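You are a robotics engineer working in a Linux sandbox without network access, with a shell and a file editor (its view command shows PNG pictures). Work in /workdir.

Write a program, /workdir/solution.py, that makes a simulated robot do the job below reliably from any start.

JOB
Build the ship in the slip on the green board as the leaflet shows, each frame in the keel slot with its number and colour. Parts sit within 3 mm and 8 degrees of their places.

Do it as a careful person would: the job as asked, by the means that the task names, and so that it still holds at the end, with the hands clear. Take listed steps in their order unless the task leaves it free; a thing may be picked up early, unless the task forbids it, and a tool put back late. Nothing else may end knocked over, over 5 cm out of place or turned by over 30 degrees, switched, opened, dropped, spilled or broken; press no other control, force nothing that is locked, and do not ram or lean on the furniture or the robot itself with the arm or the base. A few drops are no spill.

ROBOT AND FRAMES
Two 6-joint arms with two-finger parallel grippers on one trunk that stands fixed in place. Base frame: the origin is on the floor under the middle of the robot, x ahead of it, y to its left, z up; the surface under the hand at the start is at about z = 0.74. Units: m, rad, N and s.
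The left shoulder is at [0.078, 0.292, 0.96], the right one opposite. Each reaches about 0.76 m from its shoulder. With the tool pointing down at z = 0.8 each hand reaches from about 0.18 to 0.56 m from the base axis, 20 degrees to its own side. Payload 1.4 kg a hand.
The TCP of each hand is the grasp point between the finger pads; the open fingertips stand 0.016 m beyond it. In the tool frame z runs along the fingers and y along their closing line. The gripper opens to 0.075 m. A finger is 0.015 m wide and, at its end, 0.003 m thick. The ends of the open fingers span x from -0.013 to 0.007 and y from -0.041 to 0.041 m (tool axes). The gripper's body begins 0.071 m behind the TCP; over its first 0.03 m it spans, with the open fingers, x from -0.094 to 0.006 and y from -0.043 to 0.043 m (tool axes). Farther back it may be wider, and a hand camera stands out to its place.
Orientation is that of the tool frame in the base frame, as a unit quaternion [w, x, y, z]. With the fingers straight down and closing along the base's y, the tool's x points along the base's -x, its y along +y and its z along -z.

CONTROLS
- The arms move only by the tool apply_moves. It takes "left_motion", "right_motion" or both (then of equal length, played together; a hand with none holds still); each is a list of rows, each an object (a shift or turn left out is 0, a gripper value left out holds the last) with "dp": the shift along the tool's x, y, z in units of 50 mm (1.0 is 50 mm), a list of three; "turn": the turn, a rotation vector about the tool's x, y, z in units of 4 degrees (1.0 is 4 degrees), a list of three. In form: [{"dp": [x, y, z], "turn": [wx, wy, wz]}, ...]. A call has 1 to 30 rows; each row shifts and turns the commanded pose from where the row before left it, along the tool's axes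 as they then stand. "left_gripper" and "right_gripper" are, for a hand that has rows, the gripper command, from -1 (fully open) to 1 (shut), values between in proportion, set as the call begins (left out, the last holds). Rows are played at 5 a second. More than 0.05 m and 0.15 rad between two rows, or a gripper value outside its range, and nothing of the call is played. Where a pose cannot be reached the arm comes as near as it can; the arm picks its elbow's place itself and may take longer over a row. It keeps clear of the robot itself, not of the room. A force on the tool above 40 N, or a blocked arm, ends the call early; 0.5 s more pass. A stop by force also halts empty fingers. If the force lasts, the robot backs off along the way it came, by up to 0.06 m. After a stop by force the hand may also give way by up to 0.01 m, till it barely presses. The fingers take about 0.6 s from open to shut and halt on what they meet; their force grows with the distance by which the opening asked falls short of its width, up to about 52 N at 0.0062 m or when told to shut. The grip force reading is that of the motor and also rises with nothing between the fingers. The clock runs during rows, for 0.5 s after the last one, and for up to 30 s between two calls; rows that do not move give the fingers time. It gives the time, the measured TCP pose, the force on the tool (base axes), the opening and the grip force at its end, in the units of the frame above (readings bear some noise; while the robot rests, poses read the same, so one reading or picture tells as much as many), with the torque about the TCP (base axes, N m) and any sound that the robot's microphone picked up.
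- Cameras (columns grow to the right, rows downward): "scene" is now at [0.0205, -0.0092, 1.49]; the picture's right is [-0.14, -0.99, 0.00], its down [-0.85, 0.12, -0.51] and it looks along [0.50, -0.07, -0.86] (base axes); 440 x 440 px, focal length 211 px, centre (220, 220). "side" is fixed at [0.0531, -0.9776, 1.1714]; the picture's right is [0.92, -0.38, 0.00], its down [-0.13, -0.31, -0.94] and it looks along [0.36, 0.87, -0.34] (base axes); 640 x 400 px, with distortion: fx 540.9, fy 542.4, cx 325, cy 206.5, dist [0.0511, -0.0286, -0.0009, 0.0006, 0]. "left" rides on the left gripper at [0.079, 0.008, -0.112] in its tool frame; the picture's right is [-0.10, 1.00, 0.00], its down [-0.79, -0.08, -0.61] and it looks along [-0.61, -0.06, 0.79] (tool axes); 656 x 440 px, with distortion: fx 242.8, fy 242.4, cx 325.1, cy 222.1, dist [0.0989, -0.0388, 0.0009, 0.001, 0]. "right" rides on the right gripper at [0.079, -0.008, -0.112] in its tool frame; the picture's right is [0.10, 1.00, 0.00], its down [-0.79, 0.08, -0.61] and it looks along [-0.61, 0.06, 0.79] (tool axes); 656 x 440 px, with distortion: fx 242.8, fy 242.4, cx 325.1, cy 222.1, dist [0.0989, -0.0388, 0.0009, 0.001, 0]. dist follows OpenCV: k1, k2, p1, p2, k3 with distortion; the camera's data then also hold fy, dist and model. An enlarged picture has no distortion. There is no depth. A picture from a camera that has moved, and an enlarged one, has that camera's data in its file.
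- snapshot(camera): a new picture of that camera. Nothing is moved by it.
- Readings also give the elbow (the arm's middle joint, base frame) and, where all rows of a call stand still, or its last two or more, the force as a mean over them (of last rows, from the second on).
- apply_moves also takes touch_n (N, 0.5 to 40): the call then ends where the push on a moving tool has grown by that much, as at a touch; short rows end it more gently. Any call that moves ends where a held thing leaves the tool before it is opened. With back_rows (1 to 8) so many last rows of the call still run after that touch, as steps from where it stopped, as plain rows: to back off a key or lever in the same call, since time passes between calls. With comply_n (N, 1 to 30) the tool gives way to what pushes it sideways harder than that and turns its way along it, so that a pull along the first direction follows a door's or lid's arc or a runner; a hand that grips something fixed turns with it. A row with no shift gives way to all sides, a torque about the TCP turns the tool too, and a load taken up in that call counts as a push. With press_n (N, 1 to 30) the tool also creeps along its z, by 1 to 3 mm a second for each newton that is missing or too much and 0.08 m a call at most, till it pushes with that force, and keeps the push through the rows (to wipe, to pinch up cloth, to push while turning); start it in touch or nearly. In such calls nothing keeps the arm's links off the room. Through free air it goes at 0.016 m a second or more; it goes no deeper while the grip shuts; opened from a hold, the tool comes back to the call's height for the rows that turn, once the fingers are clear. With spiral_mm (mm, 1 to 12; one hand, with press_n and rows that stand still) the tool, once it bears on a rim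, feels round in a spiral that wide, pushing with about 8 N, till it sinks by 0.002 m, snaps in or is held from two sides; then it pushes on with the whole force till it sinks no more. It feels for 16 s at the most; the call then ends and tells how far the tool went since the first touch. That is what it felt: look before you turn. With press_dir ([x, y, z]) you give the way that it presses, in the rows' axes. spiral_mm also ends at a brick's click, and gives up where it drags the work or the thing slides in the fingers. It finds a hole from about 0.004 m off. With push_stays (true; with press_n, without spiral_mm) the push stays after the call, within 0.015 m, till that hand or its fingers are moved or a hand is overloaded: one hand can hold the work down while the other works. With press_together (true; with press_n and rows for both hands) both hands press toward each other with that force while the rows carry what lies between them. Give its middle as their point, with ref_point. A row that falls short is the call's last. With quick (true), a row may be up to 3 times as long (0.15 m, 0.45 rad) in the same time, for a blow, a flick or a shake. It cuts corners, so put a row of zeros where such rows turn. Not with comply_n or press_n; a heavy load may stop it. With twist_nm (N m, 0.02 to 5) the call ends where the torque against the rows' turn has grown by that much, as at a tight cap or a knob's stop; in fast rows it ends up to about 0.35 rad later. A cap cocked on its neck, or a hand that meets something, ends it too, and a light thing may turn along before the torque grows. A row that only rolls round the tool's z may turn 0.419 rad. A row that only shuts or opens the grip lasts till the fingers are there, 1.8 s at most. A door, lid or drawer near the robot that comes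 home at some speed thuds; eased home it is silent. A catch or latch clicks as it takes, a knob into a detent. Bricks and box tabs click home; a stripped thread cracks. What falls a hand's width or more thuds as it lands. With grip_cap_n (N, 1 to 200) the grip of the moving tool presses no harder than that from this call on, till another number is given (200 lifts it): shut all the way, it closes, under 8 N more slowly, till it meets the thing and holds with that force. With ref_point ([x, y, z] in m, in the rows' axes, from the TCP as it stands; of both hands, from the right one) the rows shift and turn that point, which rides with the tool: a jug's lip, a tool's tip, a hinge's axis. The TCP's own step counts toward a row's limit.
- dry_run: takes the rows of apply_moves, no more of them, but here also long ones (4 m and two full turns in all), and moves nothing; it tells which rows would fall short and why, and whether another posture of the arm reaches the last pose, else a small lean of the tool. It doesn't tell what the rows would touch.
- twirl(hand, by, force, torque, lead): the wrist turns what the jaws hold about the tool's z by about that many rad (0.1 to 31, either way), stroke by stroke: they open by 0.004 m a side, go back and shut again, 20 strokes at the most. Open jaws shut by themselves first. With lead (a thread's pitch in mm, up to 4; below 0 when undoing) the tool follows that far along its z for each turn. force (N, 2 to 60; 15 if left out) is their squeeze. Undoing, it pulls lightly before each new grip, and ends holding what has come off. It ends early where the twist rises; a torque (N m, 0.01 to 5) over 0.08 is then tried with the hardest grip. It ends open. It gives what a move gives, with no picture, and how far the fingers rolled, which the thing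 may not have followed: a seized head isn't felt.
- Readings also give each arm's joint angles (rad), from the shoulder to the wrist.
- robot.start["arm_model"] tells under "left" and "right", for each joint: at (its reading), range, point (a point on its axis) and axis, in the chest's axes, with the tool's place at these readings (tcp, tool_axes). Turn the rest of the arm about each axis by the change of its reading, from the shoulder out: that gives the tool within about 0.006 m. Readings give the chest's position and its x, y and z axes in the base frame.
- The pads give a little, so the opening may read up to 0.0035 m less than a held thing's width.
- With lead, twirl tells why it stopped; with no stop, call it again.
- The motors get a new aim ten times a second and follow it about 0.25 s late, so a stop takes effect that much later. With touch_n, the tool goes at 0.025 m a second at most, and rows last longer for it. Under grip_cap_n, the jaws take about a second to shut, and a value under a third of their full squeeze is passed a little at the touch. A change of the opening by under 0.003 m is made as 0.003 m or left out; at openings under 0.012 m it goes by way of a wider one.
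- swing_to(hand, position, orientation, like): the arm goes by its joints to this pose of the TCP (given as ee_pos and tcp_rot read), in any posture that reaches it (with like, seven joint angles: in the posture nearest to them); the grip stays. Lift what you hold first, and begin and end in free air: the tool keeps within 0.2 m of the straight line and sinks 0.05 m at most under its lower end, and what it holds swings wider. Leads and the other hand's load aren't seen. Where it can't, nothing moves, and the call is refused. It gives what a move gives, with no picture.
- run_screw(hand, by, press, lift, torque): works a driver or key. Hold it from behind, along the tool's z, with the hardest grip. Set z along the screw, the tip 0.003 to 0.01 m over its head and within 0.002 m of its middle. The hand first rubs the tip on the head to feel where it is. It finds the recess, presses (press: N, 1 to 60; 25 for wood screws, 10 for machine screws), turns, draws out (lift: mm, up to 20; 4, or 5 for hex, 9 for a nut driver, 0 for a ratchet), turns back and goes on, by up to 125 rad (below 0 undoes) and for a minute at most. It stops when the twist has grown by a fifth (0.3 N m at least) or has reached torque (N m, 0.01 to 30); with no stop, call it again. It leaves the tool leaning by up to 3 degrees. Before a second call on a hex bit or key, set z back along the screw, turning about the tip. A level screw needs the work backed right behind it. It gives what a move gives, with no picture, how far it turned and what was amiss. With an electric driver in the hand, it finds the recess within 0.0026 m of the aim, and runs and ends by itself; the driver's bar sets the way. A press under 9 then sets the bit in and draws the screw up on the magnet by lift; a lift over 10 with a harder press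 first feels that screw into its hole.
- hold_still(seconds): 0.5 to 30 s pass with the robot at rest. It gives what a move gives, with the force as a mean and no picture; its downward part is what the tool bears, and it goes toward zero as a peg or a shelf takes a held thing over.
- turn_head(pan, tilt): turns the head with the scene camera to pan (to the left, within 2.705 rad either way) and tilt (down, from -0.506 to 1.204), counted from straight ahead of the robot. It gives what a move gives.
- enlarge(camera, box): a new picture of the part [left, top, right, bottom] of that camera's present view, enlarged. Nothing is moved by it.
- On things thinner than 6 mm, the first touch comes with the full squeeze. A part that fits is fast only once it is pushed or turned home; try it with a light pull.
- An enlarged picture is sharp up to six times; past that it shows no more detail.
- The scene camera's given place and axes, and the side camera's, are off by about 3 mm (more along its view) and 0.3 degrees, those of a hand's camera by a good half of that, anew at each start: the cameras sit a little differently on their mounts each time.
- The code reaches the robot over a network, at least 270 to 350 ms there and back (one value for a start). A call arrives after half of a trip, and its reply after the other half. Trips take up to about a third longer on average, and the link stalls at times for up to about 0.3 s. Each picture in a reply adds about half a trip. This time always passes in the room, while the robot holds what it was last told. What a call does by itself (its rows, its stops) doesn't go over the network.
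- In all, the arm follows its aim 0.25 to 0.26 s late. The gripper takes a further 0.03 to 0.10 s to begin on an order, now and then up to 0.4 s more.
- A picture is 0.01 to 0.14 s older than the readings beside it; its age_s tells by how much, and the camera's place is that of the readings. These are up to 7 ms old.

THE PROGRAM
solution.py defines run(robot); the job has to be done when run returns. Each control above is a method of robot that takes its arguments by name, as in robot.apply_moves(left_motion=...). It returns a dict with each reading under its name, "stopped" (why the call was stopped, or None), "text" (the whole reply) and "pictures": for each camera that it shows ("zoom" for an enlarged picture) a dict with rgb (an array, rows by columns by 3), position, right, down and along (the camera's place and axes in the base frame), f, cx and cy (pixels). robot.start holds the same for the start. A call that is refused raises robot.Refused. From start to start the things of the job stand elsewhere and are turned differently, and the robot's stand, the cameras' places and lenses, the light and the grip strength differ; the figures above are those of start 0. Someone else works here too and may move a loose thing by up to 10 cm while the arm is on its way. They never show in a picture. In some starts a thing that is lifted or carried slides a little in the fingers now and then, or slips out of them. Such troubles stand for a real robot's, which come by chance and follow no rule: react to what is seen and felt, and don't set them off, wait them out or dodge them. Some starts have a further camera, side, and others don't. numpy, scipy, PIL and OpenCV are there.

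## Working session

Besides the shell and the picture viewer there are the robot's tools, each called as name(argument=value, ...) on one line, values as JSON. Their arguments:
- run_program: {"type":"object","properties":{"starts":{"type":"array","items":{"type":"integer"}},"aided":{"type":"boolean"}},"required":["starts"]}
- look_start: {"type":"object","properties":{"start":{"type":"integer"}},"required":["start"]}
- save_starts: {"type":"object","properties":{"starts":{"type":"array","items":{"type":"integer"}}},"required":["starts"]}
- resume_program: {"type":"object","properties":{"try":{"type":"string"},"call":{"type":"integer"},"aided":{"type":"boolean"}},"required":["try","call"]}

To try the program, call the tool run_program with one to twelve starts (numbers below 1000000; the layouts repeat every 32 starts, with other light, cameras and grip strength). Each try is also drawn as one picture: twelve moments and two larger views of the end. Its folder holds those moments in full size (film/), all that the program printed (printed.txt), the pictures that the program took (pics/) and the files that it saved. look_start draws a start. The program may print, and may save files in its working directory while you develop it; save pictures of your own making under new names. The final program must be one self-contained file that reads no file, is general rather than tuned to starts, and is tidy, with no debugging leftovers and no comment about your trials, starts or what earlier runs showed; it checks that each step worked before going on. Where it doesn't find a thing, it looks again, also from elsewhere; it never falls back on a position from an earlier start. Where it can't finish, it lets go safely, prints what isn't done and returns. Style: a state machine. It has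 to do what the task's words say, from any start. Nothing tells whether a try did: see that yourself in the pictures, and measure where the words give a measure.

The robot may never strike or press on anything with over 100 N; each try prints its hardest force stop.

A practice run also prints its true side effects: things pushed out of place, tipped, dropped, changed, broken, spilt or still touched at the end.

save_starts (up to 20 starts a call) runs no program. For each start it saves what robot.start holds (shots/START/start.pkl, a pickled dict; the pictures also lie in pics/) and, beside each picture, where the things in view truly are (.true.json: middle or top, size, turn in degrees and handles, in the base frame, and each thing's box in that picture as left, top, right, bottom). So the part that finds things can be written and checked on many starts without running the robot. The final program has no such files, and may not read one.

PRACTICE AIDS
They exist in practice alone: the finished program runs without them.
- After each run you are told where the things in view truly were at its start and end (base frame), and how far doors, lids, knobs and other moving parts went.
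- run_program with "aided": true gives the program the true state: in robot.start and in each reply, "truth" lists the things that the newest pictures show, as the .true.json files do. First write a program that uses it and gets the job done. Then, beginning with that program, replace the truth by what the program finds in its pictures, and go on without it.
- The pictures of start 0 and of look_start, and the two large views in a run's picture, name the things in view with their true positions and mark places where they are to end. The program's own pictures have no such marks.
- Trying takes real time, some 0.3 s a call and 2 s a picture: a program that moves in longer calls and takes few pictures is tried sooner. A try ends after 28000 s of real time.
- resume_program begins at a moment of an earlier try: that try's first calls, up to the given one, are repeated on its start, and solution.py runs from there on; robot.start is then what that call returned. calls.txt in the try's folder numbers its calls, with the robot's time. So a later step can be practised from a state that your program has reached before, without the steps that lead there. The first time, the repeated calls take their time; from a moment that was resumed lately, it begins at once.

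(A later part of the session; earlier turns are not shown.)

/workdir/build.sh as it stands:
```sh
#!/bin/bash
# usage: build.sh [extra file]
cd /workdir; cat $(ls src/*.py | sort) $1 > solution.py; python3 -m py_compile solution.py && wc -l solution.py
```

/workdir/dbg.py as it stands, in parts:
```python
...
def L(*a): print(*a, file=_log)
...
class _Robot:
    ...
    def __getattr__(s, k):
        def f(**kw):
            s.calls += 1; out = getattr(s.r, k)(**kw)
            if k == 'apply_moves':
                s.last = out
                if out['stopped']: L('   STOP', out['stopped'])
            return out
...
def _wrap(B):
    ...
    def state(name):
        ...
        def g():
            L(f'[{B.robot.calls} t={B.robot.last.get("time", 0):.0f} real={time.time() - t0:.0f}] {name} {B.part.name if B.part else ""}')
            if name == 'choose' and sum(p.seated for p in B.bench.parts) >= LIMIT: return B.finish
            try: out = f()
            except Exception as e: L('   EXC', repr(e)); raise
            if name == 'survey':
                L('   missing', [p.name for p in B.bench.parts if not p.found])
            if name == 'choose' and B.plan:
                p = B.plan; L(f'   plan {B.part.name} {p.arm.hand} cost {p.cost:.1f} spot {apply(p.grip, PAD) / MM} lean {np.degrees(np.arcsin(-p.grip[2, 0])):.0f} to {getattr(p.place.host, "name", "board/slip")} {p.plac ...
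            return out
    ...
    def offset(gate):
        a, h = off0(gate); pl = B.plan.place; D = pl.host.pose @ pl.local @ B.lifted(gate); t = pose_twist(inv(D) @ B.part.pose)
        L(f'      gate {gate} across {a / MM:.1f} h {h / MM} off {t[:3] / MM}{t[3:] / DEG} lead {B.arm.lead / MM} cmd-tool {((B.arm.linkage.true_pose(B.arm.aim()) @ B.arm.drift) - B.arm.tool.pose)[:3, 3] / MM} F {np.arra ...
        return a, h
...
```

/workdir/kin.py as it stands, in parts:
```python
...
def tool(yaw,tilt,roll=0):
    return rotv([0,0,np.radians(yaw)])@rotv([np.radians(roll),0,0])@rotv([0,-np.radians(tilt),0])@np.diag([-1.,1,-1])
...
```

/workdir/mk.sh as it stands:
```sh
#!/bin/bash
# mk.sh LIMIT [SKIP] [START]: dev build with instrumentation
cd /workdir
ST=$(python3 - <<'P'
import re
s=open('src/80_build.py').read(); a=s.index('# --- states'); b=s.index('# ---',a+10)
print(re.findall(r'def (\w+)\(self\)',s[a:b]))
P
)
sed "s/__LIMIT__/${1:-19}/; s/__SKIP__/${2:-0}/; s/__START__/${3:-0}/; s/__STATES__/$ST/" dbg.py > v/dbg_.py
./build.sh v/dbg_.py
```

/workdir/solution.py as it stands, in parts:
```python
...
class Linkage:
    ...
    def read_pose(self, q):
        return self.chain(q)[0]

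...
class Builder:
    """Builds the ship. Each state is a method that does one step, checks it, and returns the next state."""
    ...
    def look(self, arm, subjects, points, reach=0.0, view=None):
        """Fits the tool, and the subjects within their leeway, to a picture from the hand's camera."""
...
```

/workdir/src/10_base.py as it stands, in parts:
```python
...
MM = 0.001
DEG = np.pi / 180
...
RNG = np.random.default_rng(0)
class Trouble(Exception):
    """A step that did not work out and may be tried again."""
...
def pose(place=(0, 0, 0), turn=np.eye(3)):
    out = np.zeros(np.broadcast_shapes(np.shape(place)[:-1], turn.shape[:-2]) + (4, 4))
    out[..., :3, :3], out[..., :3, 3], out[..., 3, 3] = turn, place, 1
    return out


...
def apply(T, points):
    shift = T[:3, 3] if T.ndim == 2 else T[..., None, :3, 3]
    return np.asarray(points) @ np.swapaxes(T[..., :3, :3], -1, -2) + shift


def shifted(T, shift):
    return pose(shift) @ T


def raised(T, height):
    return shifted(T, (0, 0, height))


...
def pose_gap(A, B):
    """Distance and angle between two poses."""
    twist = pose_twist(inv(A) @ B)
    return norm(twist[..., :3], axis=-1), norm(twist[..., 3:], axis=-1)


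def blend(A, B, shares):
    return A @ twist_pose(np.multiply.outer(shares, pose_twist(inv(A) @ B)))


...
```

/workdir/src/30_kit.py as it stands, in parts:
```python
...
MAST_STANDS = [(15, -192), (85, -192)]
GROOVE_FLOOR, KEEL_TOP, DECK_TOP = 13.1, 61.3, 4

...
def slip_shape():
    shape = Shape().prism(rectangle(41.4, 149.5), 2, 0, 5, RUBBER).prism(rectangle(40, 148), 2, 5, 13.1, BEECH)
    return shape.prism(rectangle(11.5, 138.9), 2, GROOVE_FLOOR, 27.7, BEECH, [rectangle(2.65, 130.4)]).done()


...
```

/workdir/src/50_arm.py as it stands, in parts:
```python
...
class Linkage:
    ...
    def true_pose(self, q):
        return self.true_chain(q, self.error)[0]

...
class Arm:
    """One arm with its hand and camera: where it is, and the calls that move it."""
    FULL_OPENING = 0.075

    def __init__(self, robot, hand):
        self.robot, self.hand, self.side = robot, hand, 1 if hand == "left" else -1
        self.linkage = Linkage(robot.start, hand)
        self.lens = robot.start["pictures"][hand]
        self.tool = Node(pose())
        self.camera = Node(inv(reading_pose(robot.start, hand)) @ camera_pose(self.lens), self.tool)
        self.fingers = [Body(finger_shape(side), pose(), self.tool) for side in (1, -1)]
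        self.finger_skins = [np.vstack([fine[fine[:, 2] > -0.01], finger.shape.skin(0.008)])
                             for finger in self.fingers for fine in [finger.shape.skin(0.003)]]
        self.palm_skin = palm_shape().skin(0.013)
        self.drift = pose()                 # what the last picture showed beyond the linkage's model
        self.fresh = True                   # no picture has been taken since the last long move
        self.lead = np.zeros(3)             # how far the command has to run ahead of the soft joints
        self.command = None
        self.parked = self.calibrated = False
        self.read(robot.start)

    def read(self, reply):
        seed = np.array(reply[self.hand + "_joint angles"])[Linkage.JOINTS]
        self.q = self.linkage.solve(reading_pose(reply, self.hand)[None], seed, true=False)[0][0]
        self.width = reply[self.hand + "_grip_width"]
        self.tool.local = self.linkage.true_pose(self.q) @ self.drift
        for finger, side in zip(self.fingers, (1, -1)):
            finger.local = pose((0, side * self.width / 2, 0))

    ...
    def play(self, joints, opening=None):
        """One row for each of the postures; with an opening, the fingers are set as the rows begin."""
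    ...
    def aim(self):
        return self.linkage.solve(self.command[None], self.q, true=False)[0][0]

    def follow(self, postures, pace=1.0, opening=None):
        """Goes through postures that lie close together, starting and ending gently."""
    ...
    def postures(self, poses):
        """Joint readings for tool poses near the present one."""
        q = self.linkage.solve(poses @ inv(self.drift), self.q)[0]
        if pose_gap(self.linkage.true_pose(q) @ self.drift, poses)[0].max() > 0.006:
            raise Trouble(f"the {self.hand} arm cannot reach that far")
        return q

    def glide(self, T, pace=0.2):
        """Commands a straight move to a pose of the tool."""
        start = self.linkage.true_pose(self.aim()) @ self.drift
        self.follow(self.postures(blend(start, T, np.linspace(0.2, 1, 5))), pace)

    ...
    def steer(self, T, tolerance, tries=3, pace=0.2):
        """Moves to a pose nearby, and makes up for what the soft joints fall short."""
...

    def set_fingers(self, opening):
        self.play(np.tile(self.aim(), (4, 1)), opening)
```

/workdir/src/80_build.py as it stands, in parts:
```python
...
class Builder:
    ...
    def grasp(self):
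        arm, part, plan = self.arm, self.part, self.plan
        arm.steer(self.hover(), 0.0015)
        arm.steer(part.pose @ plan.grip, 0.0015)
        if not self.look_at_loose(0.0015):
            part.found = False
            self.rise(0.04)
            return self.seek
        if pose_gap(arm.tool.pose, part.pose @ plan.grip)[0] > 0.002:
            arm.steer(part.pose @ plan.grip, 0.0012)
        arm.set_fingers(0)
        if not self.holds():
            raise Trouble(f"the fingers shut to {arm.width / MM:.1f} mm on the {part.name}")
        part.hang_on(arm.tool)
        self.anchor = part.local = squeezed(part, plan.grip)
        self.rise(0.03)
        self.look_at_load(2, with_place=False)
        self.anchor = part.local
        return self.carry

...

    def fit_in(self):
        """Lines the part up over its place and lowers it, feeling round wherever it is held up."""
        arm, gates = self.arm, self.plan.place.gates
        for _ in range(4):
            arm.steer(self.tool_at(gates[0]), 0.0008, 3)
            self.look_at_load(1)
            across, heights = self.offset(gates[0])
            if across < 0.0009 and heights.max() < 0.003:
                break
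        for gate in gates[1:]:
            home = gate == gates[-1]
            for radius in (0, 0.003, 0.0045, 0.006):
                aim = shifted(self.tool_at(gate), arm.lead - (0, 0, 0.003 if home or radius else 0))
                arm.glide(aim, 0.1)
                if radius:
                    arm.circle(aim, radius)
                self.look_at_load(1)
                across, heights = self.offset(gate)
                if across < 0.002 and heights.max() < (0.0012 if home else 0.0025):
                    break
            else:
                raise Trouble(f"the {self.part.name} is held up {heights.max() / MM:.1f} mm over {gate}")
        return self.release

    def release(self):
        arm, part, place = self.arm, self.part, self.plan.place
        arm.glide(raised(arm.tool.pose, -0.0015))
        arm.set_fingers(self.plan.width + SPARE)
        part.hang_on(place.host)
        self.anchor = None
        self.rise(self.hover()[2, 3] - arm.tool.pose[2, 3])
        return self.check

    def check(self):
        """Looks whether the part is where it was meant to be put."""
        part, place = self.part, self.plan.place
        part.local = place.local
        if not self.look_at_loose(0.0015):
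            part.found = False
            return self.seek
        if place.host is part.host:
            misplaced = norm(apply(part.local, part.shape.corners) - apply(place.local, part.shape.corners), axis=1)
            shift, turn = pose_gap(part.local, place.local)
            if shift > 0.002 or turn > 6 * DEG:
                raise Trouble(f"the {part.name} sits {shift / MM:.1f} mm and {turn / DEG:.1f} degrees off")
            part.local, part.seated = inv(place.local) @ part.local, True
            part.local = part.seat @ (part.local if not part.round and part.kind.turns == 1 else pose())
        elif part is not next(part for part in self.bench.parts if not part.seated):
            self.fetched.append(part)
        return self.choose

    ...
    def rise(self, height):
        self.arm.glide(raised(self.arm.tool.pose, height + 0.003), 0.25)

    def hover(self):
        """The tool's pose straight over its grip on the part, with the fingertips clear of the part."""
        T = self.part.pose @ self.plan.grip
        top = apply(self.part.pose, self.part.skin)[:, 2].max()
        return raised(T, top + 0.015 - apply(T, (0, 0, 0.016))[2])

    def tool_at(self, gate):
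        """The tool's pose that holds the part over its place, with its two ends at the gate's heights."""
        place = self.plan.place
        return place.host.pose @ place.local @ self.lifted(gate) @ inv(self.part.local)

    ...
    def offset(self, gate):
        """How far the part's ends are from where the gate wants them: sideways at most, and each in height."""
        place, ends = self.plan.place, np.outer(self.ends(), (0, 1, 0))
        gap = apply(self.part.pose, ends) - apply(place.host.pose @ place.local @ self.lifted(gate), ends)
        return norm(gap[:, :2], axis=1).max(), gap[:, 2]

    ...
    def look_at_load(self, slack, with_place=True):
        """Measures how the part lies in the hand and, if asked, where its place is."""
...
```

```bash
cd /workdir && python3 - <<'E'
import re
p='src/50_arm.py'; s=open(p).read()
s=s.replace("""        self.lead = np.zeros(3)             # how far the command has to run ahead of the soft joints
""","""        self.lag = np.zeros(6)              # how far the soft joints trail the command as the hand comes down
""")
a=s.index("    def glide(self"); b=s.index("    def set_fingers")
s=s[:a]+'''    def aimed_pose(self):
        return self.linkage.true_pose(self.aim() - self.lag) @ self.drift

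    def line(self, start, end, step):
        """Commands for a straight move in steps of about that length, which ends gently."""
        shift, turn = pose_gap(start, end)
        speeds = np.r_[np.ones(1 + int(max(shift, 0.2 * turn) / step)), 0.5]
        return self.postures(blend(start, end, np.cumsum(speeds) / speeds.sum())) + self.lag

    def glide(self, T, step):
        self.play(self.line(self.aimed_pose(), T, step))

    def lower(self, T, height=0.012):
        """Comes slowly down to a pose in free air, so that the joints trail the way they will farther down."""
        start = self.aimed_pose()
        top = raised(T, max(height, start[2, 3] - T[2, 3]))
        self.play(np.vstack([self.line(start, top, 0.006), self.line(top, raised(T, height), 0.006),
                             self.line(raised(T, height), T, self.CREEP)]))
        self.lag += 0.7 * np.clip(self.aim() - self.q - self.lag, -0.7 * DEG, 0.7 * DEG)

    def travel(self, path, pace, opening=None):
        """A long move, after which nothing that the last picture showed holds any more."""
        self.drift, self.fresh = pose(), True
        self.follow(path[1:] + self.lag, pace, opening)

    def circle(self, T, radius):
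        """Commands a level spiral round a pose, out to the radius and back in."""
        radii = radius * np.r_[np.linspace(0.25, 1, 16), np.linspace(1, 0, 8), 0]
        angles = np.arange(len(radii)) * 2 * np.pi / 6.5 + RNG.uniform(0, 2 * np.pi)
        self.play(self.postures(shifted(T, radii[:, None] * np.c_[np.cos(angles), np.sin(angles), 0 * angles])) + self.lag)

'''+s[b:]
s=s.replace("    FULL_OPENING = 0.075\n","    FULL_OPENING = 0.075\n    CREEP = 0.0017                          # the length of a row in slow moves\n")
open(p,'w').write(s)

p='src/80_build.py'; s=open(p).read()
s=s.replace("""        arm.steer(self.hover(), 0.0015)
        arm.steer(part.pose @ plan.grip, 0.0015)
""","""        arm.lower(part.pose @ plan.grip)
""")
s=s.replace("""            arm.steer(part.pose @ plan.grip, 0.0012)
""","""            arm.lower(part.pose @ plan.grip)
""")
a=s.index("    def fit_in"); b=s.index("    def release")
s=s[:a]+'''    def fit_in(self):
        """Lines the part up over its place and lowers it; where it is held up, it is lifted and lined up anew."""
        for _ in range(6):
            self.line_up()
            if all(self.passes(gate) for gate in self.plan.place.gates[1:]):
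                return self.release
        raise Trouble(f"the {self.part.name} does not go in")

    def line_up(self):
        gate = self.plan.place.gates[0]
        for _ in range(4):
            self.arm.lower(self.tool_at(gate))
            self.look_at_load(1)
            if self.offset(gate)[0] < 0.0008:
                return

    def passes(self, gate):
        """Lowers the part to a gate, and tells whether it got there."""
        home = gate == self.plan.place.gates[-1]
        for push in (0.002 * home, 0.003 + 0.002 * home):
            self.arm.glide(raised(self.tool_at(gate), -push), Arm.CREEP)
            self.look_at_load(1)
            across, heights = self.offset(gate)
            if across < 0.002 and heights.max() < (0.0015 if home else 0.0025):
                return True
        return False

'''+s[b:]
s=s.replace("arm.glide(raised(arm.tool.pose, -0.0015))","arm.glide(arm.tool.pose, Arm.CREEP)")
s=s.replace("self.arm.glide(raised(self.arm.tool.pose, height + 0.003), 0.25)","self.arm.glide(raised(self.arm.tool.pose, height + 0.005), 0.008)")
s=s.replace("            misplaced = norm(apply(part.local, part.shape.corners) - apply(place.local, part.shape.corners), axis=1)\n","")
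open(p,'w').write(s)
p='src/30_kit.py'; s=open(p).read()
s=s.replace("GROOVE_FLOOR, KEEL_TOP, DECK_TOP = 13.1,","GROOVE_FLOOR, KEEL_TOP, DECK_TOP = 14,")
s=s.replace("2, GROOVE_FLOOR, 27.7","2, 13.1, 27.7")
open(p,'w').write(s)
p='dbg.py'; s=open(p).read()
s=s.replace("lead {B.arm.lead / MM} cmd-tool {((B.arm.linkage.true_pose(B.arm.aim()) @ B.arm.drift) - B.arm.tool.pose)[:3, 3] / MM}","lag {B.arm.lag / DEG} aim-tool {(B.arm.aimed_pose() - B.arm.tool.pose)[:3, 3] / MM}")
s=s.replace("""                s.last = out
""","""                s.last = out
""").replace("""            if k == 'apply_moves':""","""            if 'truth' in out: s.truth = out['truth']
            if k == 'apply_moves':""")
s=s.replace("""            if name == 'survey':""","""            if name == 'check' and hasattr(B.robot, 'truth'):
                th = B.robot.truth; th = th['things'] if isinstance(th, dict) else th
                me = apply(B.part.pose, B.part.shape.middle); t = min(th, key=lambda t: norm(t['centre'] - me))
                L('   TRUTH', t['name'], t['centre'], t.get('foot_top_z'), t['yaw'], t['tilt'], 'mine', me / MM)
            if name == 'survey':""")
open(p,'w').write(s)
E
./mk.sh 4
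```

```text
1867 solution.py
```

run_program(starts=[0,1,6], aided=true)

```text
start 0: the program ran to its end; ended at 253 s after 131 calls; force stops 0; side effects: none; picture: runs/014_start0/film.png
truly, at the start (base frame, m): plywood keel middle [0.33, -0.096, 0.783], turned -90.0 degrees; number one frame middle [0.37, 0.269, 0.773], turned -90.0 degrees; number two frame middle [0.51, 0.223, 0.773], turned -90.0 degrees; number three frame middle [0.37, 0.177, 0.773], turned -90.0 degrees; number four frame middle [0.51, 0.315, 0.773], turned -90.0 degrees; number five frame middle [0.37, 0.315, 0.773], turned -90.0 degrees; number six frame middle [0.51, 0.177, 0.773], turned -90.0 degrees; number seven frame middle [0.37, 0.223, 0.773], turned -90.0 degrees; number eight frame middle [0.51, 0.269, 0.773], turned -90.0 degrees; number nine frame middle [0.51, 0.131, 0.773], turned -90.0 degrees; aft deck middle [0.57, -0.399, 0.755], turned 16.0 degrees; fore deck middle [0.43, -0.398, 0.755], turned -90.0 degrees; white deckhouse middle [0.275, -0.192, 0.759], turned -112.0 degrees; cargo grating middle [0.391, -0.271, 0.755], turned 133.0 degrees; brass capstan middle [0.452, -0.504, 0.756], turned -150.0 degrees; water cask middle [0.4, 0.13, 0.755], turned 150.0 degrees
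truly, at the end (base frame, m): plywood keel middle [0.47, -0.102, 0.797], turned -90.0 degrees; number one frame middle [0.47, 0.034, 0.803], turned -90.0 degrees; number two frame middle [0.47, 0.004, 0.803], turned -90.0 degrees; number three frame middle [0.47, -0.026, 0.803], turned -90.0 degrees; number four frame middle [0.51, 0.315, 0.773], turned -90.0 degrees; number five frame middle [0.37, 0.315, 0.773], turned -90.0 degrees; number six frame middle [0.51, 0.177, 0.773], turned -90.0 degrees; number seven frame middle [0.37, 0.223, 0.773], turned -90.0 degrees; number eight frame middle [0.51, 0.269, 0.773], turned -90.0 degrees; number nine frame middle [0.51, 0.131, 0.773], turned -90.0 degrees; aft deck middle [0.57, -0.399, 0.755], turned 16.0 degrees; fore deck middle [0.43, -0.398, 0.755], turned -90.0 degrees; white deckhouse middle [0.275, -0.192, 0.759], turned -112.0 degrees; cargo grating middle [0.391, -0.271, 0.755], turned 133.0 degrees; brass capstan middle [0.452, -0.504, 0.756], turned -150.0 degrees; water cask middle [0.4, 0.13, 0.755], turned 150.0 degrees
Not done: frame 4, frame 5, frame 6, frame 7, frame 8, frame 9, aft deck, fore deck, deckhouse, grating, far cask, near cask, capstan, aft mast, fore mast

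start 1: the program ran to its end; ended at 1005 s after 543 calls; force stops 0; side effects: none; picture: runs/014_start1/film.png
truly, at the start (base frame, m): plywood keel middle [0.38, -0.046, 0.783], turned -90.0 degrees; number one frame middle [0.42, 0.319, 0.773], turned -90.0 degrees; number two frame middle [0.56, 0.273, 0.773], turned -90.0 degrees; number three frame middle [0.42, 0.227, 0.773], turned -90.0 degrees; number four frame middle [0.56, 0.365, 0.773], turned -90.0 degrees; number five frame middle [0.42, 0.365, 0.773], turned -90.0 degrees; number six frame middle [0.56, 0.227, 0.773], turned -90.0 degrees; number seven frame middle [0.42, 0.273, 0.773], turned -90.0 degrees; number eight frame middle [0.56, 0.319, 0.773], turned -90.0 degrees; number nine frame middle [0.56, 0.181, 0.773], turned -90.0 degrees; aft deck middle [0.648, -0.351, 0.755], turned -29.0 degrees; fore deck middle [0.48, -0.348, 0.755], turned -90.0 degrees; white deckhouse middle [0.401, -0.276, 0.759], turned -112.0 degrees; cargo grating middle [0.307, -0.467, 0.754], turned 12.0 degrees; brass capstan middle [0.41, -0.442, 0.756], turned 111.0 degrees; water cask middle [0.35, -0.181, 0.755], turned -113.0 degrees
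truly, at the end (base frame, m): plywood keel middle [0.521, -0.051, 0.797], turned -90.0 degrees; number one frame middle [0.521, 0.085, 0.803], turned -89.0 degrees; number two frame middle [0.521, 0.055, 0.803], turned -90.0 degrees; number three frame middle [0.521, 0.025, 0.803], turned -90.0 degrees; number four frame middle [0.56, 0.365, 0.773], turned -90.0 degrees; number five frame middle [0.42, 0.365, 0.773], turned -90.0 degrees; number six frame middle [0.56, 0.227, 0.773], turned -90.0 degrees; number seven frame middle [0.42, 0.273, 0.773], turned -90.0 degrees; number eight frame middle [0.56, 0.319, 0.773], turned -90.0 degrees; number nine frame middle [0.56, 0.181, 0.773], turned -90.0 degrees; aft deck middle [0.648, -0.351, 0.755], turned -29.0 degrees; fore deck middle [0.48, -0.348, 0.755], turned -90.0 degrees; white deckhouse middle [0.401, -0.276, 0.759], turned -112.0 degrees; cargo grating middle [0.307, -0.467, 0.754], turned 12.0 degrees; brass capstan middle [0.41, -0.442, 0.756], turned 111.0 degrees; water cask middle [0.35, -0.181, 0.755], turned -113.0 degrees
fit_in: the keel does not go in
fit_in: the keel does not go in
fit_in: the keel does not go in
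Not done: frame 4, frame 5, frame 6, frame 7, frame 8, frame 9, aft deck, fore deck, deckhouse, grating, far cask, near cask, capstan, aft mast, fore mast

start 6: the program ran to its end; ended at 1094 s after 615 calls; force stops 0; side effects: ship keel is still touched; picture: runs/014_start6/film.png
truly, at the start (base frame, m): plywood keel middle [0.33, -0.046, 0.783], turned -90.0 degrees; number one frame middle [0.37, 0.319, 0.773], turned -90.0 degrees; number two frame middle [0.51, 0.273, 0.773], turned -90.0 degrees; number three frame middle [0.37, 0.227, 0.773], turned -90.0 degrees; number four frame middle [0.51, 0.365, 0.773], turned -90.0 degrees; number five frame middle [0.37, 0.365, 0.773], turned -90.0 degrees; number six frame middle [0.51, 0.227, 0.773], turned -90.0 degrees; number seven frame middle [0.37, 0.273, 0.773], turned -90.0 degrees; number eight frame middle [0.51, 0.319, 0.773], turned -90.0 degrees; number nine frame middle [0.51, 0.181, 0.773], turned -90.0 degrees; aft deck middle [0.591, -0.364, 0.755], turned -35.0 degrees; fore deck middle [0.43, -0.348, 0.755], turned -90.0 degrees; white deckhouse middle [0.271, -0.181, 0.759], turned -96.0 degrees; cargo grating middle [0.267, -0.325, 0.755], turned 175.0 degrees; brass capstan middle [0.372, -0.206, 0.756], turned 124.0 degrees; water cask middle [0.56, -0.093, 0.755], turned -118.0 degrees
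truly, at the end (base frame, m): plywood keel middle [0.469, -0.06, 0.823], turned -90.0 degrees; number one frame middle [0.37, 0.319, 0.773], turned -90.0 degrees; number two frame middle [0.51, 0.273, 0.773], turned -90.0 degrees; number three frame middle [0.37, 0.227, 0.773], turned -90.0 degrees; number four frame middle [0.51, 0.365, 0.773], turned -90.0 degrees; number five frame middle [0.37, 0.365, 0.773], turned -90.0 degrees; number six frame middle [0.51, 0.227, 0.773], turned -90.0 degrees; number seven frame middle [0.37, 0.273, 0.773], turned -90.0 degrees; number eight frame middle [0.51, 0.319, 0.773], turned -90.0 degrees; number nine frame middle [0.51, 0.181, 0.773], turned -90.0 degrees; aft deck middle [0.591, -0.364, 0.755], turned -35.0 degrees; fore deck middle [0.43, -0.348, 0.755], turned -90.0 degrees; white deckhouse middle [0.271, -0.181, 0.759], turned -96.0 degrees; cargo grating middle [0.267, -0.325, 0.755], turned 175.0 degrees; brass capstan middle [0.372, -0.206, 0.756], turned 124.0 degrees; water cask middle [0.56, -0.093, 0.755], turned -118.0 degrees
fit_in: the keel does not go in
fit_in: the keel does not go in
fit_in: the keel does not go in
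fit_in: the keel does not go in
fit_in: the keel does not go in
fit_in: the keel does not go in
fit_in: the keel does not go in
Not done: keel, frame 1, frame 2, frame 3, frame 4, frame 5, frame 6, frame 7, frame 8, frame 9, aft deck, fore deck, deckhouse, grating, far cask, near cask, capstan, aft mast, fore mast
```

```bash
cd /workdir && ./lg 014_start0 | grep -v '^ f0' | cut -c1-200 | tail -75
```

```text
[0 t=0 real=0] prepare 
[4 t=8 real=6] survey 
 missing []
[16 t=8 real=32] choose 
 plan keel right cost 2.0 spot [0. 0. 49.] lean 7 to board/slip [0. 0. 14.]
[16 t=8 real=34] calibrate keel
[22 t=42 real=56] choose keel
 plan keel right cost 1.5 spot [0. 0. 49.] lean 14 to board/slip [0. 0. 14.]
[22 t=42 real=58] approach keel
[24 t=51 real=65] grasp keel
[29 t=60 real=76] carry keel
[31 t=64 real=83] fit_in keel
[31 t=64 real=83] line_up keel
 gate (18, 32) across 2.4 h [-0.1 -1.9] off [-1.7 -1.4 -0.9][-0.4 0.1 0.2] lag [-0.1 0.3 -0.3 0.2 -0.2 -0.] aim-tool [0.9 0.4 0.7] F [-0.5 0.3 -1.2] w 4.3
 gate (18, 32) across 1.4 h [-0.7 -0.7] off [-1. -0.5 -0.7][0. 0. 0.2] lag [-0.1 0.2 -0.2 -0.1 -0.3 0.1] aim-tool [0.3 0.1 0.2] F [-0.3 -0.6 -0.2] w 4.3
 gate (18, 32) across 0.7 h [-0. -0.5] off [-0.7 -0.2 -0.3][-0.1 0.3 -0.] lag [-0.1 0.3 -0.4 -0. -0.1 0.] aim-tool [0.1 -0. 0.1] F [-1. -0.4 0.2] w 4.3
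 gate (10, 24) across 0.8 h [-2.1 -0.4] off [-0.3 0.7 -1.3][0.4 -0.1 0.1] lag [-0.1 0.3 -0.4 -0. -0.1 0.] aim-tool [0. -0.2 1.2] F [1.2 0.5 -0.4] w 4.3
 gate (3, 17) across 0.7 h [-0.4 0.5] off [-0.1 0.7 -0.][0.2 0.1 0.] lag [-0.1 0.3 -0.4 -0. -0.1 0.] aim-tool [0.4 -0.7 0.1] F [-0.3 0.1 -0.4] w 4.3
 gate (0, 8) across 0.3 h [-0.4 3.5] off [-0. 0.2 1.6][0.9 0.1 0.] lag [-0.1 0.3 -0.4 -0. -0.1 0.] aim-tool [0.1 -0. -1.5] F [-2. -0.8 1.6] w 4.3
 gate (0, 8) across 0.4 h [0.6 1.3] off [-0.2 -0.2 1.][0.2 0.1 0.1] lag [-0.1 0.3 -0.4 -0. -0.1 0.] aim-tool [0.3 -0. -3.6] F [-1.3 -1.6 1.] w 4.3
 gate (0, 0) across 0.3 h [0.8 1.3] off [-0.1 -0.1 1.1][0.1 -0.2 0.1] lag [-0.1 0.3 -0.4 -0. -0.1 0.] aim-tool [0.1 0.8 -2.9] F [-1.5 -1.1 1.1] w 4.3
[47 t=89 real=125] release keel
[50 t=96 real=133] check keel
 TRUTH plywood keel [0.47, -0.101, 0.797] [0.759, 0.835] -90.0 0 mine [471.2 -107.5 797.9]
[51 t=96 real=134] choose keel
 plan frame 1 left cost 2.7 spot [-23. 0. 40.] lean 28 to keel [0. 120. 15.4]
[52 t=103 real=139] calibrate frame 1
[58 t=116 real=151] choose frame 1
 plan frame 1 left cost 2.0 spot [-23. 0. 40.] lean 28 to keel [0. 120. 15.4]
[58 t=116 real=151] approach frame 1
[60 t=120 real=155] grasp frame 1
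[66 t=134 real=166] carry frame 1
[68 t=138 real=172] fit_in frame 1
[68 t=138 real=172] line_up frame 1
 gate (50, 50) across 0.4 h [1.2 1.2] off [0.4 0.1 1.2][-0.1 0.1 0.2] lag [0.1 0.1 0.6 -0.5 0.2 0.] aim-tool [-0.1 -0. -0.3] F [0.1 -0.2 0.] w 4.3
 gate (40, 40) across 0.4 h [0.4 0.4] off [-0.2 0.3 0.4][0.1 -0. 0.] lag [0.1 0.1 0.6 -0.5 0.2 0.] aim-tool [0.2 -0.1 -0.6] F [-1.1 0.9 0.4] w 4.3
 gate (27, 27) across 0.2 h [0.2 0.2] off [0. 0.2 0.2][0.5 -0.1 -0.5] lag [0.1 0.1 0.6 -0.5 0.2 0.] aim-tool [0. -0.2 -0.1] F [-1.3 -0.6 0.2] w 4.3
 gate (16, 16) across 0.2 h [-0.9 -0.9] off [-0.1 0.1 -0.9][0.1 -0.2 0.3] lag [0.1 0.1 0.6 -0.5 0.2 0.] aim-tool [-0.5 -1.7 0.4] F [3.3 -3.6 -0.5] w 4.3
 gate (0, 0) across 0.1 h [0.4 0.4] off [0.1 0.1 0.4][-0. -0.2 0.3] lag [0.1 0.1 0.6 -0.5 0.2 0.] aim-tool [0.3 0.9 -1.9] F [0. 0.1 4.] w 4.3
[78 t=156 real=199] release frame 1
[81 t=162 real=206] check frame 1
 TRUTH number one frame [0.47, 0.034, 0.803] [0.775, 0.831] -90.0 0 mine [473.1 28.2 802.4]
[82 t=162 real=207] choose frame 1
 plan frame 2 left cost 1.8 spot [-20. 0. 40.] lean 28 to keel [0. 90. 15.4]
[82 t=162 real=207] approach frame 2
[84 t=165 real=210] grasp frame 2
[89 t=175 real=219] carry frame 2
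[91 t=179 real=225] fit_in frame 2
[91 t=179 real=225] line_up frame 2
 gate (50, 50) across 0.8 h [0.6 0.6] off [0.8 0. 0.6][0.2 0.6 -0.1] lag [-0. 0.1 0.7 -0.6 0. 0.2] aim-tool [-0.2 -0. -0.] F [-0.7 -0.9 0.2] w 4.0
 gate (40, 40) across 0.4 h [-4.3 -4.3] off [0.2 0.3 -4.3][-0. 0.3 0.3] lag [-0. 0.1 0.7 -0.6 0. 0.2] aim-tool [-0.1 -0.9 3.3] F [1.5 -1.2 0.1] w 4.0
 gate (27, 27) across 0.5 h [-0.3 -0.3] off [0.2 0.5 -0.3][0.1 0.1 0.3] lag [-0. 0.1 0.7 -0.6 0. 0.2] aim-tool [-0.4 0.6 0.8] F [0.9 0. 0.4] w 4.0
 gate (16, 16) across 0.3 h [1.1 1.1] off [-0.3 -0.1 1.1][-0. -0.9 0.2] lag [-0. 0.1 0.7 -0.6 0. 0.2] aim-tool [0.1 0. -0.8] F [0.2 0.1 0.] w 4.0
 gate (0, 0) across 0.0 h [0.4 0.4] off [0. 0. 0.4][0.2 0. 0.3] lag [-0. 0.1 0.7 -0.6 0. 0.2] aim-tool [0.6 -0.7 -2.4] F [-1.4 0.7 0.9] w 4.0
[101 t=197 real=253] release frame 2
[104 t=203 real=259] check frame 2
 TRUTH number two frame [0.47, 0.004, 0.803] [0.775, 0.831] -90.0 0 mine [471.7 -1.4 802.8]
[105 t=203 real=260] choose frame 2
 plan frame 3 left cost 1.8 spot [-20. 0. 40.] lean 28 to keel [0. 60. 15.4]
[105 t=203 real=260] approach frame 3
[107 t=207 real=264] grasp frame 3
[112 t=216 real=274] carry frame 3
[114 t=221 real=280] fit_in frame 3
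[114 t=221 real=280] line_up frame 3
 gate (50, 50) across 0.6 h [0.7 0.7] off [0.6 0. 0.7][0. -0.9 -0.3] lag [-0.1 0.2 0.6 -0.6 0.1 0.] aim-tool [-0.1 -0.2 -0.3] F [0.1 0.3 -0.8] w 4.0
 gate (40, 40) across 0.6 h [1.2 1.2] off [-0.5 -0.2 1.2][0.2 0.5 -0.2] lag [-0.1 0.2 0.6 -0.6 0.1 0.] aim-tool [-0.1 -0.4 -1.3] F [0.6 -0.2 1.2] w 4.0
 gate (27, 27) across 0.5 h [-1.2 -1.2] off [0.1 0.5 -1.2][0.1 -0.2 -0.] lag [-0.1 0.2 0.6 -0.6 0.1 0.] aim-tool [0.5 0.5 1.1] F [0.3 -0.5 0.7] w 4.0
 gate (16, 16) across 0.2 h [2.8 2.8] off [0. 0.2 2.8][-0. -0.8 0.] lag [-0.1 0.2 0.6 -0.6 0.1 0.] aim-tool [0.4 0.1 -2.7] F [0.6 1.1 0.9] w 4.0
 gate (16, 16) across 0.1 h [-4. -4.] off [-0. -0.1 -4.][0.2 0.2 -0.1] lag [-0.1 0.2 0.6 -0.6 0.1 0.] aim-tool [0.1 -0.5 1.1] F [-1.9 0.3 0.] w 4.0
 gate (0, 0) across 0.4 h [0.3 0.3] off [0.4 -0.1 0.3][0.2 0.3 0.1] lag [-0.1 0.2 0.6 -0.6 0.1 0.] aim-tool [-0. 0.6 -2.4] F [0. -0.1 2.8] w 4.0
[126 t=240 real=312] release frame 3
[129 t=247 real=319] check frame 3
 TRUTH number three frame [0.47, -0.026, 0.803] [0.775, 0.831] -90.0 0 mine [471.7 -31. 802.8]
[130 t=247 real=320] choose frame 3
[130 t=247 real=320] finish frame 3
```

```bash
cd /workdir && ./lg 014_start6 | sed -n 8,60p | cut -c1-170; ./lg 014_start1 | grep -v '^ f' | sed -n 10,36p | cut -c1-170
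```

```text
 f002 tool[0.3 -0.2 1.3][-0.1 -0.3 -0.1] lm 0.81/602 | cam 0.72/73 [-0.1 0.3 -0.9][-0. -0. -0.]
 f003 tool[0.9 -0.8 1.9][0.1 0.1 -0.] lm 0.84/836 | cam 0.82/56 [0.1 -0.1 0.1][-0. -0. -0.]
[22 t=44 real=58] choose keel
 plan keel right cost 1.6 spot [0. 0. 49.] lean 14 to board/slip [0. 0. 14.]
[22 t=44 real=60] approach keel
 f004 tool[2.3 -1.6 -0.3][-0.1 0.7 -0.] lm 0.79/285 | keel 0.76/113 [-0.4 0.8 0.][0.4 0.4 0.1]
[24 t=52 real=67] grasp keel
 f005 tool[-0.1 -0.6 0.3][-0.1 0.1 -0.] lm 0.77/406 | keel 0.70/118 [-0. -0.5 0.1][0.2 -0.1 0.1]
 f006 tool[-0.1 0.4 -0.1][-0.1 -0.1 -0.] lm 0.78/443 | keel 0.73/92 [-0.2 0.5 0.4][0.5 0. -0.1]
[30 t=66 real=82] carry keel
 f007 tool[-1.7 0.6 -2.][0.1 0.1 -0.2] lm 0.84/650 | keel 0.61/95 [-0.3 -0.8 -0.][-1.1 0.3 0.1]
[32 t=69 real=89] fit_in keel
[32 t=69 real=89] line_up keel
 f008 tool[0.4 0.1 0.2][-0.1 -0. -0.] lm 0.84/657 | keel 0.67/93 [-0.2 -0.3 -0.1][-0.2 0.2 0.]
 gate (18, 32) across 3.5 h [-5.4 -3.3] off [-3. -2. -4.3][0.5 0.7 -0.] lag [-0.1 0. -0.1 -0.3 -0.3 -0.2] aim-tool [0.7 0.5 1.2] F [2.8 2.9 1.8] w 4.3
 f009 tool[1.5 -1.3 -0.3][-0. -0. 0.2] lm 0.85/663 | keel 0.62/94 [-0.3 -0.3 0.][-0.2 0.3 0.]
 gate (18, 32) across 1.8 h [-0.5 1.6] off [1.2 -1. 0.6][0.5 0.1 -0.1] lag [-0.1 0.2 -0.3 -0. -0. -0.] aim-tool [-0. -0. -0.1] F [2.4 1.7 -0.8] w 4.3
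 f010 tool[-0.1 0.2 -0.4][0.1 0. -0.] lm 0.86/653 | keel 0.63/93 [-0.2 -0.2 -0.][-0.2 0.2 0.]
 gate (18, 32) across 0.7 h [1.5 3.3] off [0.7 0.1 2.4][0.4 0.1 0.] lag [0.1 0.3 -0.1 -0.3 0.3 0.1] aim-tool [-0.3 0.2 -0.6] F [1.3 -0.1 0.5] w 4.3
 f011 tool[0.3 -0.3 -0.1][-0. -0. 0.1] lm 0.84/663 | keel 0.63/94 [-0.3 -0.2 0.2][-0. 0.3 0.]
 gate (10, 24) across 0.3 h [1.2 2.8] off [-0. 0.2 2.][0.4 -0. 0.1] lag [0.1 0.3 -0.1 -0.3 0.3 0.1] aim-tool [0.3 -0.1 -1.8] F [1.1 -0.2 0.4] w 4.3
 f012 tool[0.1 0.1 -0.1][0. -0. -0.] lm 0.85/670 | keel 0.63/93 [-0.2 -0.2 0.2][-0.7 0.2 0.1]
 gate (10, 24) across 0.5 h [2.3 -0.1] off [0.2 0.4 1.1][-0.5 -0.3 0.1] lag [0.1 0.3 -0.1 -0.3 0.3 0.1] aim-tool [-0. -0.4 -4.1] F [-0.4 0.7 -0.2] w 4.3
 f013 tool[-0.2 0.4 0.4][0. -0. -0.1] lm 0.84/669 | keel 0.62/98 [-0.2 -0.5 -0.3][-0.4 0.1 0.1]
 gate (3, 17) across 0.5 h [1.1 -0.] off [0. 0.5 0.5][-0.3 -0.2 -0.] lag [0.1 0.3 -0.1 -0.3 0.3 0.1] aim-tool [-0.2 -1. -1.4] F [0.4 -0.2 0.1] w 4.3
 f014 tool[0.3 -0.5 0.1][-0. -0.1 0.1] lm 0.84/675 | keel 0.64/94 [0.1 -0.8 -0.2][-0.6 -0.1 0.1]
 gate (0, 8) across 0.4 h [-0.8 -1.7] off [0.2 0.1 -1.3][-0.2 -0.2 0.1] lag [0.1 0.3 -0.1 -0.3 0.3 0.1] aim-tool [0.5 -0.7 1.2] F [-0.9 -0.5 -0.9] w 4.3
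 f015 tool[-0. -0.3 -0.4][-0.1 0.1 0.] lm 0.84/670 | keel 0.71/90 [-0. -0.3 -0.1][-0.2 -0. 0.]
 gate (0, 0) across 0.9 h [-1.1 2.] off [0.2 0.8 0.4][0.7 -0.1 0.] lag [0.1 0.3 -0.1 -0.3 0.3 0.1] aim-tool [0.2 -0.1 -1.9] F [-1.7 -1.2 1.] w 4.3
 f016 tool[0. -0.2 -0.4][0. -0.1 -0.1] lm 0.84/679 | keel 0.68/98 [-0.2 -0.1 0.2][-0. 0.2 0.]
 gate (0, 0) across 1.4 h [-1. 2.8] off [0.1 1.4 0.9][0.9 0.1 -0.1] lag [0.1 0.3 -0.1 -0.3 0.3 0.1] aim-tool [0.1 -0.6 -5.1] F [-5.2 -5.3 1.6] w 4.3
[50 t=97 real=139] line_up keel
 f017 tool[-1.2 1.7 1.1][-0. 0.2 -0.1] lm 0.85/656 | keel 0.62/93 [-0.2 -0.8 -0.2][-0.6 0.2 0.1]
 gate (18, 32) across 2.1 h [2.6 -2.8] off [-0.3 1.7 -0.2][-1.2 -0.3 0.3] lag [-0.1 -0.1 0.4 -0.8 -0.1 0.] aim-tool [-1.7 -1.4 -1.8] F [0.4 0.6 0.7] w 4.3
 f018 tool[-0.5 0.1 -0.1][-0. 0.1 -0.] lm 0.85/667 | keel 0.59/96 [-0.2 -0.6 0.2][-0.9 0.2 0.1]
 gate (18, 32) across 0.9 h [1.5 -1.3] off [0.3 0.8 0.1][-0.6 -0.2 0.1] lag [-0.2 -0.1 0.4 -0.7 -0.3 -0.] aim-tool [-0. -0.1 0.1] F [1. -0.3 -0.5] w 4.3
 f019 tool[-0. -0.1 0.1][-0. 0.1 -0.] lm 0.85/664 | keel 0.66/95 [-0.2 -0.6 -0.3][-0.5 0.2 0.]
 gate (18, 32) across 1.3 h [-1.4 0.9] off [0.7 -0.6 -0.3][0.5 -0.2 -0.2] lag [-0.1 0. 0.1 -0.5 -0.3 -0.1] aim-tool [-0.1 0.2 -0.1] F [0.3 0.5 -0.3] w 4.3
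 f020 tool[1.7 -1. -0.4][-0. -0.1 0.3] lm 0.85/661 | keel 0.62/94 [-0.2 -0.7 0.][-1. 0.2 0.1]
 gate (18, 32) across 1.1 h [1.8 0.7] off [0.7 -0.7 1.3][-0.3 0.1 -0.1] lag [-0.1 0.1 0.1 -0.5 -0.2 -0.1] aim-tool [0.1 -0.2 -0.3] F [4.7 2.3 -0.1] w 4.3
 f021 tool[-1.4 1.4 0.6][0.1 -0. -0.2] lm 0.84/668 | keel 0.62/95 [-0.3 -0.2 0.1][-0.1 0.2 0.]
 gate (10, 24) across 2.3 h [2.5 6.8] off [1.9 0.7 4.6][1. -0.3 -0.1] lag [-0.1 0.1 0.1 -0.5 -0.2 -0.1] aim-tool [-3. 1.6 -4.7] F [5.6 3.5 1.7] w 4.3
 f022 tool[0.4 -1.1 -1.][0.1 0.1 0.] lm 0.84/664 | keel 0.64/93 [-0.3 -0.2 0.1][-0. 0.3 -0.]
 gate (10, 24) across 2.5 h [2.3 4.8] off [2.1 0. 3.5][0.6 -0.3 -0.2] lag [-0.1 0.1 0.1 -0.5 -0.2 -0.1] aim-tool [-0.7 -0. -5.6] F [-2. -0.6 1.4] w 4.3
[62 t=121 real=179] line_up keel
 f023 tool[0.7 -0.3 0.2][-0.1 -0. 0.1] lm 0.85/660 | keel 0.65/93 [-0.3 -0.3 0.2][-0.1 0.3 0.]
 gate (18, 32) across 1.8 h [1.2 2.4] off [1.7 -0.3 1.8][0.3 0. -0.] lag [0. 0.2 0.4 -0.6 0. 0.] aim-tool [-0.4 0. -0.6] F [0. -0.2 -0.4] w 4.3
 f024 tool[0.2 -0.1 0.1][0. -0. -0.] lm 0.84/667 | keel 0.64/95 [-0.3 -0.2 0.1][-0.1 0.3 0.]
 gate (18, 32) across 0.8 h [-0.2 0.6] off [0.8 -0.2 0.2][0.2 -0.1 0.] lag [0.1 0.1 0.5 -0.7 0.1 0.1] aim-tool [-0.2 0.1 -0.1] F [-2.1 -1.2 -0.4] w 4.3
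 f025 tool[0.1 0.2 -0.2][-0. 0. 0.] lm 0.84/666 | keel 0.63/92 [-0.3 -0.5 -0.2][-0.4 0.3 0.1]
 gate (18, 32) across 0.9 h [1.9 0.8] off [0.6 0.5 1.3][-0.2 -0.1 0.1] lag [0.1 0.1 0.7 -0.8 0.1 0.1] aim-tool [-0.2 -0.3 -0.5] F [-0.7 -0.3 0.6] w 4.3
 f026 tool[-1. 0.2 0.3][-0. -0. -0.] lm 0.84/667 | keel 0.64/94 [-0.3 -0.8 -0.3][-0.6 0.2 0.1]
 gate (18, 32) across 0.4 h [2.4 0.4] off [0.1 0.4 1.4][-0.5 -0.1 0.1] lag [0. 0.1 1.1 -1.2 -0.1 0.1] aim-tool [-0. 0. -0.5] F [0.4 0.2 -0.3] w 4.3
[22 t=50 real=63] grasp keel
[28 t=64 real=77] carry keel
[30 t=67 real=83] fit_in keel
[30 t=67 real=83] line_up keel
 gate (18, 32) across 2.1 h [-2. -1.8] off [-1.8 -0.4 -1.8][0. 0.2 -0.1] lag [-0.1 0.2 0.1 -0.3 -0.3 -0.2] aim-tool [0.6 -0. 0.4] F [4.7 1.6 -0.1] w 4.2
 gate (18, 32) across 1.1 h [0.7 0.8] off [0.7 0.3 0.7][0. -0.1 -0.2] lag [-0.1 0.2 0. -0.1 -0.3 -0.3] aim-tool [-0.3 -0.1 -0.] F [-1.6 -0.2 0.3] w 4.2
 gate (18, 32) across 1.3 h [-0.2 -1.4] off [-0.5 -0.8 -0.8][-0.3 0.2 -0.2] lag [-0.1 0.2 0. -0.1 -0.3 -0.5] aim-tool [0.2 -0. 0.1] F [0.5 -0.3 -0.4] w 4.2
 gate (18, 32) across 2.3 h [-2.8 -4.1] off [-1.9 -1.3 -3.4][-0.3 0.5 0.] lag [-0.1 -0.1 0. -0.3 -0.3 -0.4] aim-tool [0.4 0.4 1.1] F [1.7 -0.5 -0.6] w 4.2
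 gate (10, 24) across 0.4 h [-0.5 0.2] off [-0.3 0.1 -0.2][0.2 0.1 -0.] lag [-0.1 -0.1 0. -0.3 -0.3 -0.4] aim-tool [0.3 0.3 0.1] F [0.8 0.7 -0.7] w 4.2
 gate (3, 17) across 0.6 h [2.7 2.8] off [-0.5 0. 2.8][0. 0.1 -0.] lag [-0.1 -0.1 0. -0.3 -0.3 -0.4] aim-tool [0.5 -0.6 -2.3] F [-0.4 -0.8 -1.2] w 4.2
 gate (3, 17) across 1.0 h [-1. -0.7] off [-0.7 0. -0.9][0.1 0. 0.1] lag [-0.1 -0.1 0. -0.3 -0.3 -0.4] aim-tool [0.5 0.3 -2.5] F [2.4 1. -0.5] w 4.2
 gate (0, 8) across 0.9 h [1.2 3.] off [-0.6 -0.3 2.1][0.4 0.3 0.1] lag [-0.1 -0.1 0. -0.3 -0.3 -0.4] aim-tool [0.9 -0.4 -1.7] F [-2.7 -1.3 0.8] w 4.2
 gate (0, 8) across 0.7 h [0.8 1.5] off [-0.6 0.1 1.2][0.1 0.1 0.] lag [-0.1 -0.1 0. -0.3 -0.3 -0.4] aim-tool [-0.2 1.2 -5.] F [6.6 2.2 3.1] w 4.2
 gate (0, 0) across 0.5 h [0.7 3.8] off [-0.5 -0.1 2.3][0.7 -0. 0.] lag [-0.1 -0.1 0. -0.3 -0.3 -0.4] aim-tool [1.5 -0.4 -3.5] F [-2.9 -0.5 -0.1] w 4.2
 gate (0, 0) across 0.5 h [0.8 3.5] off [-0.4 -0.1 2.2][0.6 -0.2 0.] lag [-0.1 -0.1 0. -0.3 -0.3 -0.4] aim-tool [0.8 0.3 -7.1] F [-1.4 -0.2 1.9] w 4.2
[52 t=102 real=142] line_up keel
 gate (18, 32) across 4.5 h [0.9 -0.2] off [-1.2 3.6 0.1][-0.2 -0.1 0.7] lag [-0.2 -0.5 0.5 -0.8 -0.5 -0.3] aim-tool [-1.2 -1. -2.2] F [-1.4 -0.3 0.] w 4.2
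 gate (18, 32) across 2.5 h [3.6 3.9] off [2.1 0.7 3.7][0.1 -0.2 0.2] lag [-0.2 -0.4 0.8 -0.9 -0.5 -0.2] aim-tool [-0.6 -0.1 -1.2] F [1.2 0.1 -1.2] w 4.2
 gate (18, 32) across 1.7 h [0.4 1.4] off [1.3 0.1 0.9][0.2 -0.4 0.2] lag [-0.3 -0.3 0.8 -0.8 -0.5 -0.] aim-tool [-0.1 -0.3 -0.4] F [4.4 2.3 -1.1] w 4.2
 gate (18, 32) across 2.6 h [2.4 3.9] off [2.3 0.9 3.1][0.3 -0.4 -0.1] lag [-0.2 -0.2 1. -0.8 -0.5 -0.2] aim-tool [-0.5 -0. -0.7] F [-0.3 -0.2 0.2] w 4.2
 gate (10, 24) across 0.5 h [1.6 2.3] off [-0.2 -0. 2.][0.1 0.1 -0.1] lag [-0.2 -0.2 1. -0.8 -0.5 -0.2] aim-tool [-0. 0.2 -2.] F [1. -0.3 -0.8] w 4.2
 gate (3, 17) across 0.9 h [1. 2.1] off [-0.6 0.5 1.6][0.2 0.2 -0.1] lag [-0.2 -0.2 1. -0.8 -0.5 -0.2] aim-tool [1. -0.3 -1.3] F [-6.3 -3.1 -0.8] w 4.2
 gate (0, 8) across 0.6 h [0.9 3.3] off [-0.5 0. 2.1][0.5 0.2 0.] lag [-0.2 -0.2 1. -0.8 -0.5 -0.2] aim-tool [0. -0.1 -2.2] F [-0.9 0.3 -0.6] w 4.2
 gate (0, 8) across 0.5 h [0.6 2.1] off [-0.4 0.2 1.4][0.3 0. 0.] lag [-0.2 -0.2 1. -0.8 -0.5 -0.2] aim-tool [0.7 -0.4 -4.9] F [4.3 2.6 1.5] w 4.2
 gate (0, 0) across 0.8 h [0.7 4.4] off [-0.7 0.4 2.5][0.8 0.1 0.] lag [-0.2 -0.2 1. -0.8 -0.5 -0.2] aim-tool [0.5 0.8 -4.1] F [-0.8 -0.4 2.1] w 4.2
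 gate (0, 0) across 0.6 h [0.6 2.2] off [-0.4 0.3 1.4][0.4 -0.3 -0.] lag [-0.2 -0.2 1. -0.8 -0.5 -0.2] aim-tool [0.7 0.2 -6.2] F [-2.3 -1.7 2.7] w 4.2
[72 t=137 real=196] line_up keel
```

```bash
cd /workdir && cat > x6.py <<'E'

def _fit_in(self):
    arm = self.arm
    T = raised(self.tool_at((20, 20)), 0.015)
    q0 = arm.postures(raised(T, np.array([0.02, 0.012, 0, -0.008])))
    log = []
    W = np.array([1, 0, 0, 0, 1, 1]) * DEG
    def seg(a, b, n):
        sp = np.r_[np.ones(n), 0.5]; return a + np.outer(np.cumsum(sp) / sp.sum(), b - a)
    def rec(tag):
        self.look(arm, {}, None)
        log.append((tag, arm.aim(), arm.q, arm.linkage.read_pose(arm.q), arm.tool.pose))
    for rep in range(8):
        for tag, top, wind, n in [('plain', 1, 0, 7), ('wind', 1, 0.7, 7), ('slow', 1, 0.7, 16), ('fast', 1, 0.7, 3), ('long', 0, 0.7, 12)]:
            start = q0[top] + wind * W
            arm.play(np.vstack([seg(arm.aim(), start, 4), seg(start, q0[2], n)])); rec(tag)
            arm.play(seg(q0[2], q0[3], max(2, int(n * 0.66)))); rec(tag + '+')
    pickle.dump(log, open('log.pkl', 'wb'))
Builder.fit_in = _fit_in
E
./mk.sh 3 && cat x6.py >> solution.py
```

```text
1867 solution.py
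```

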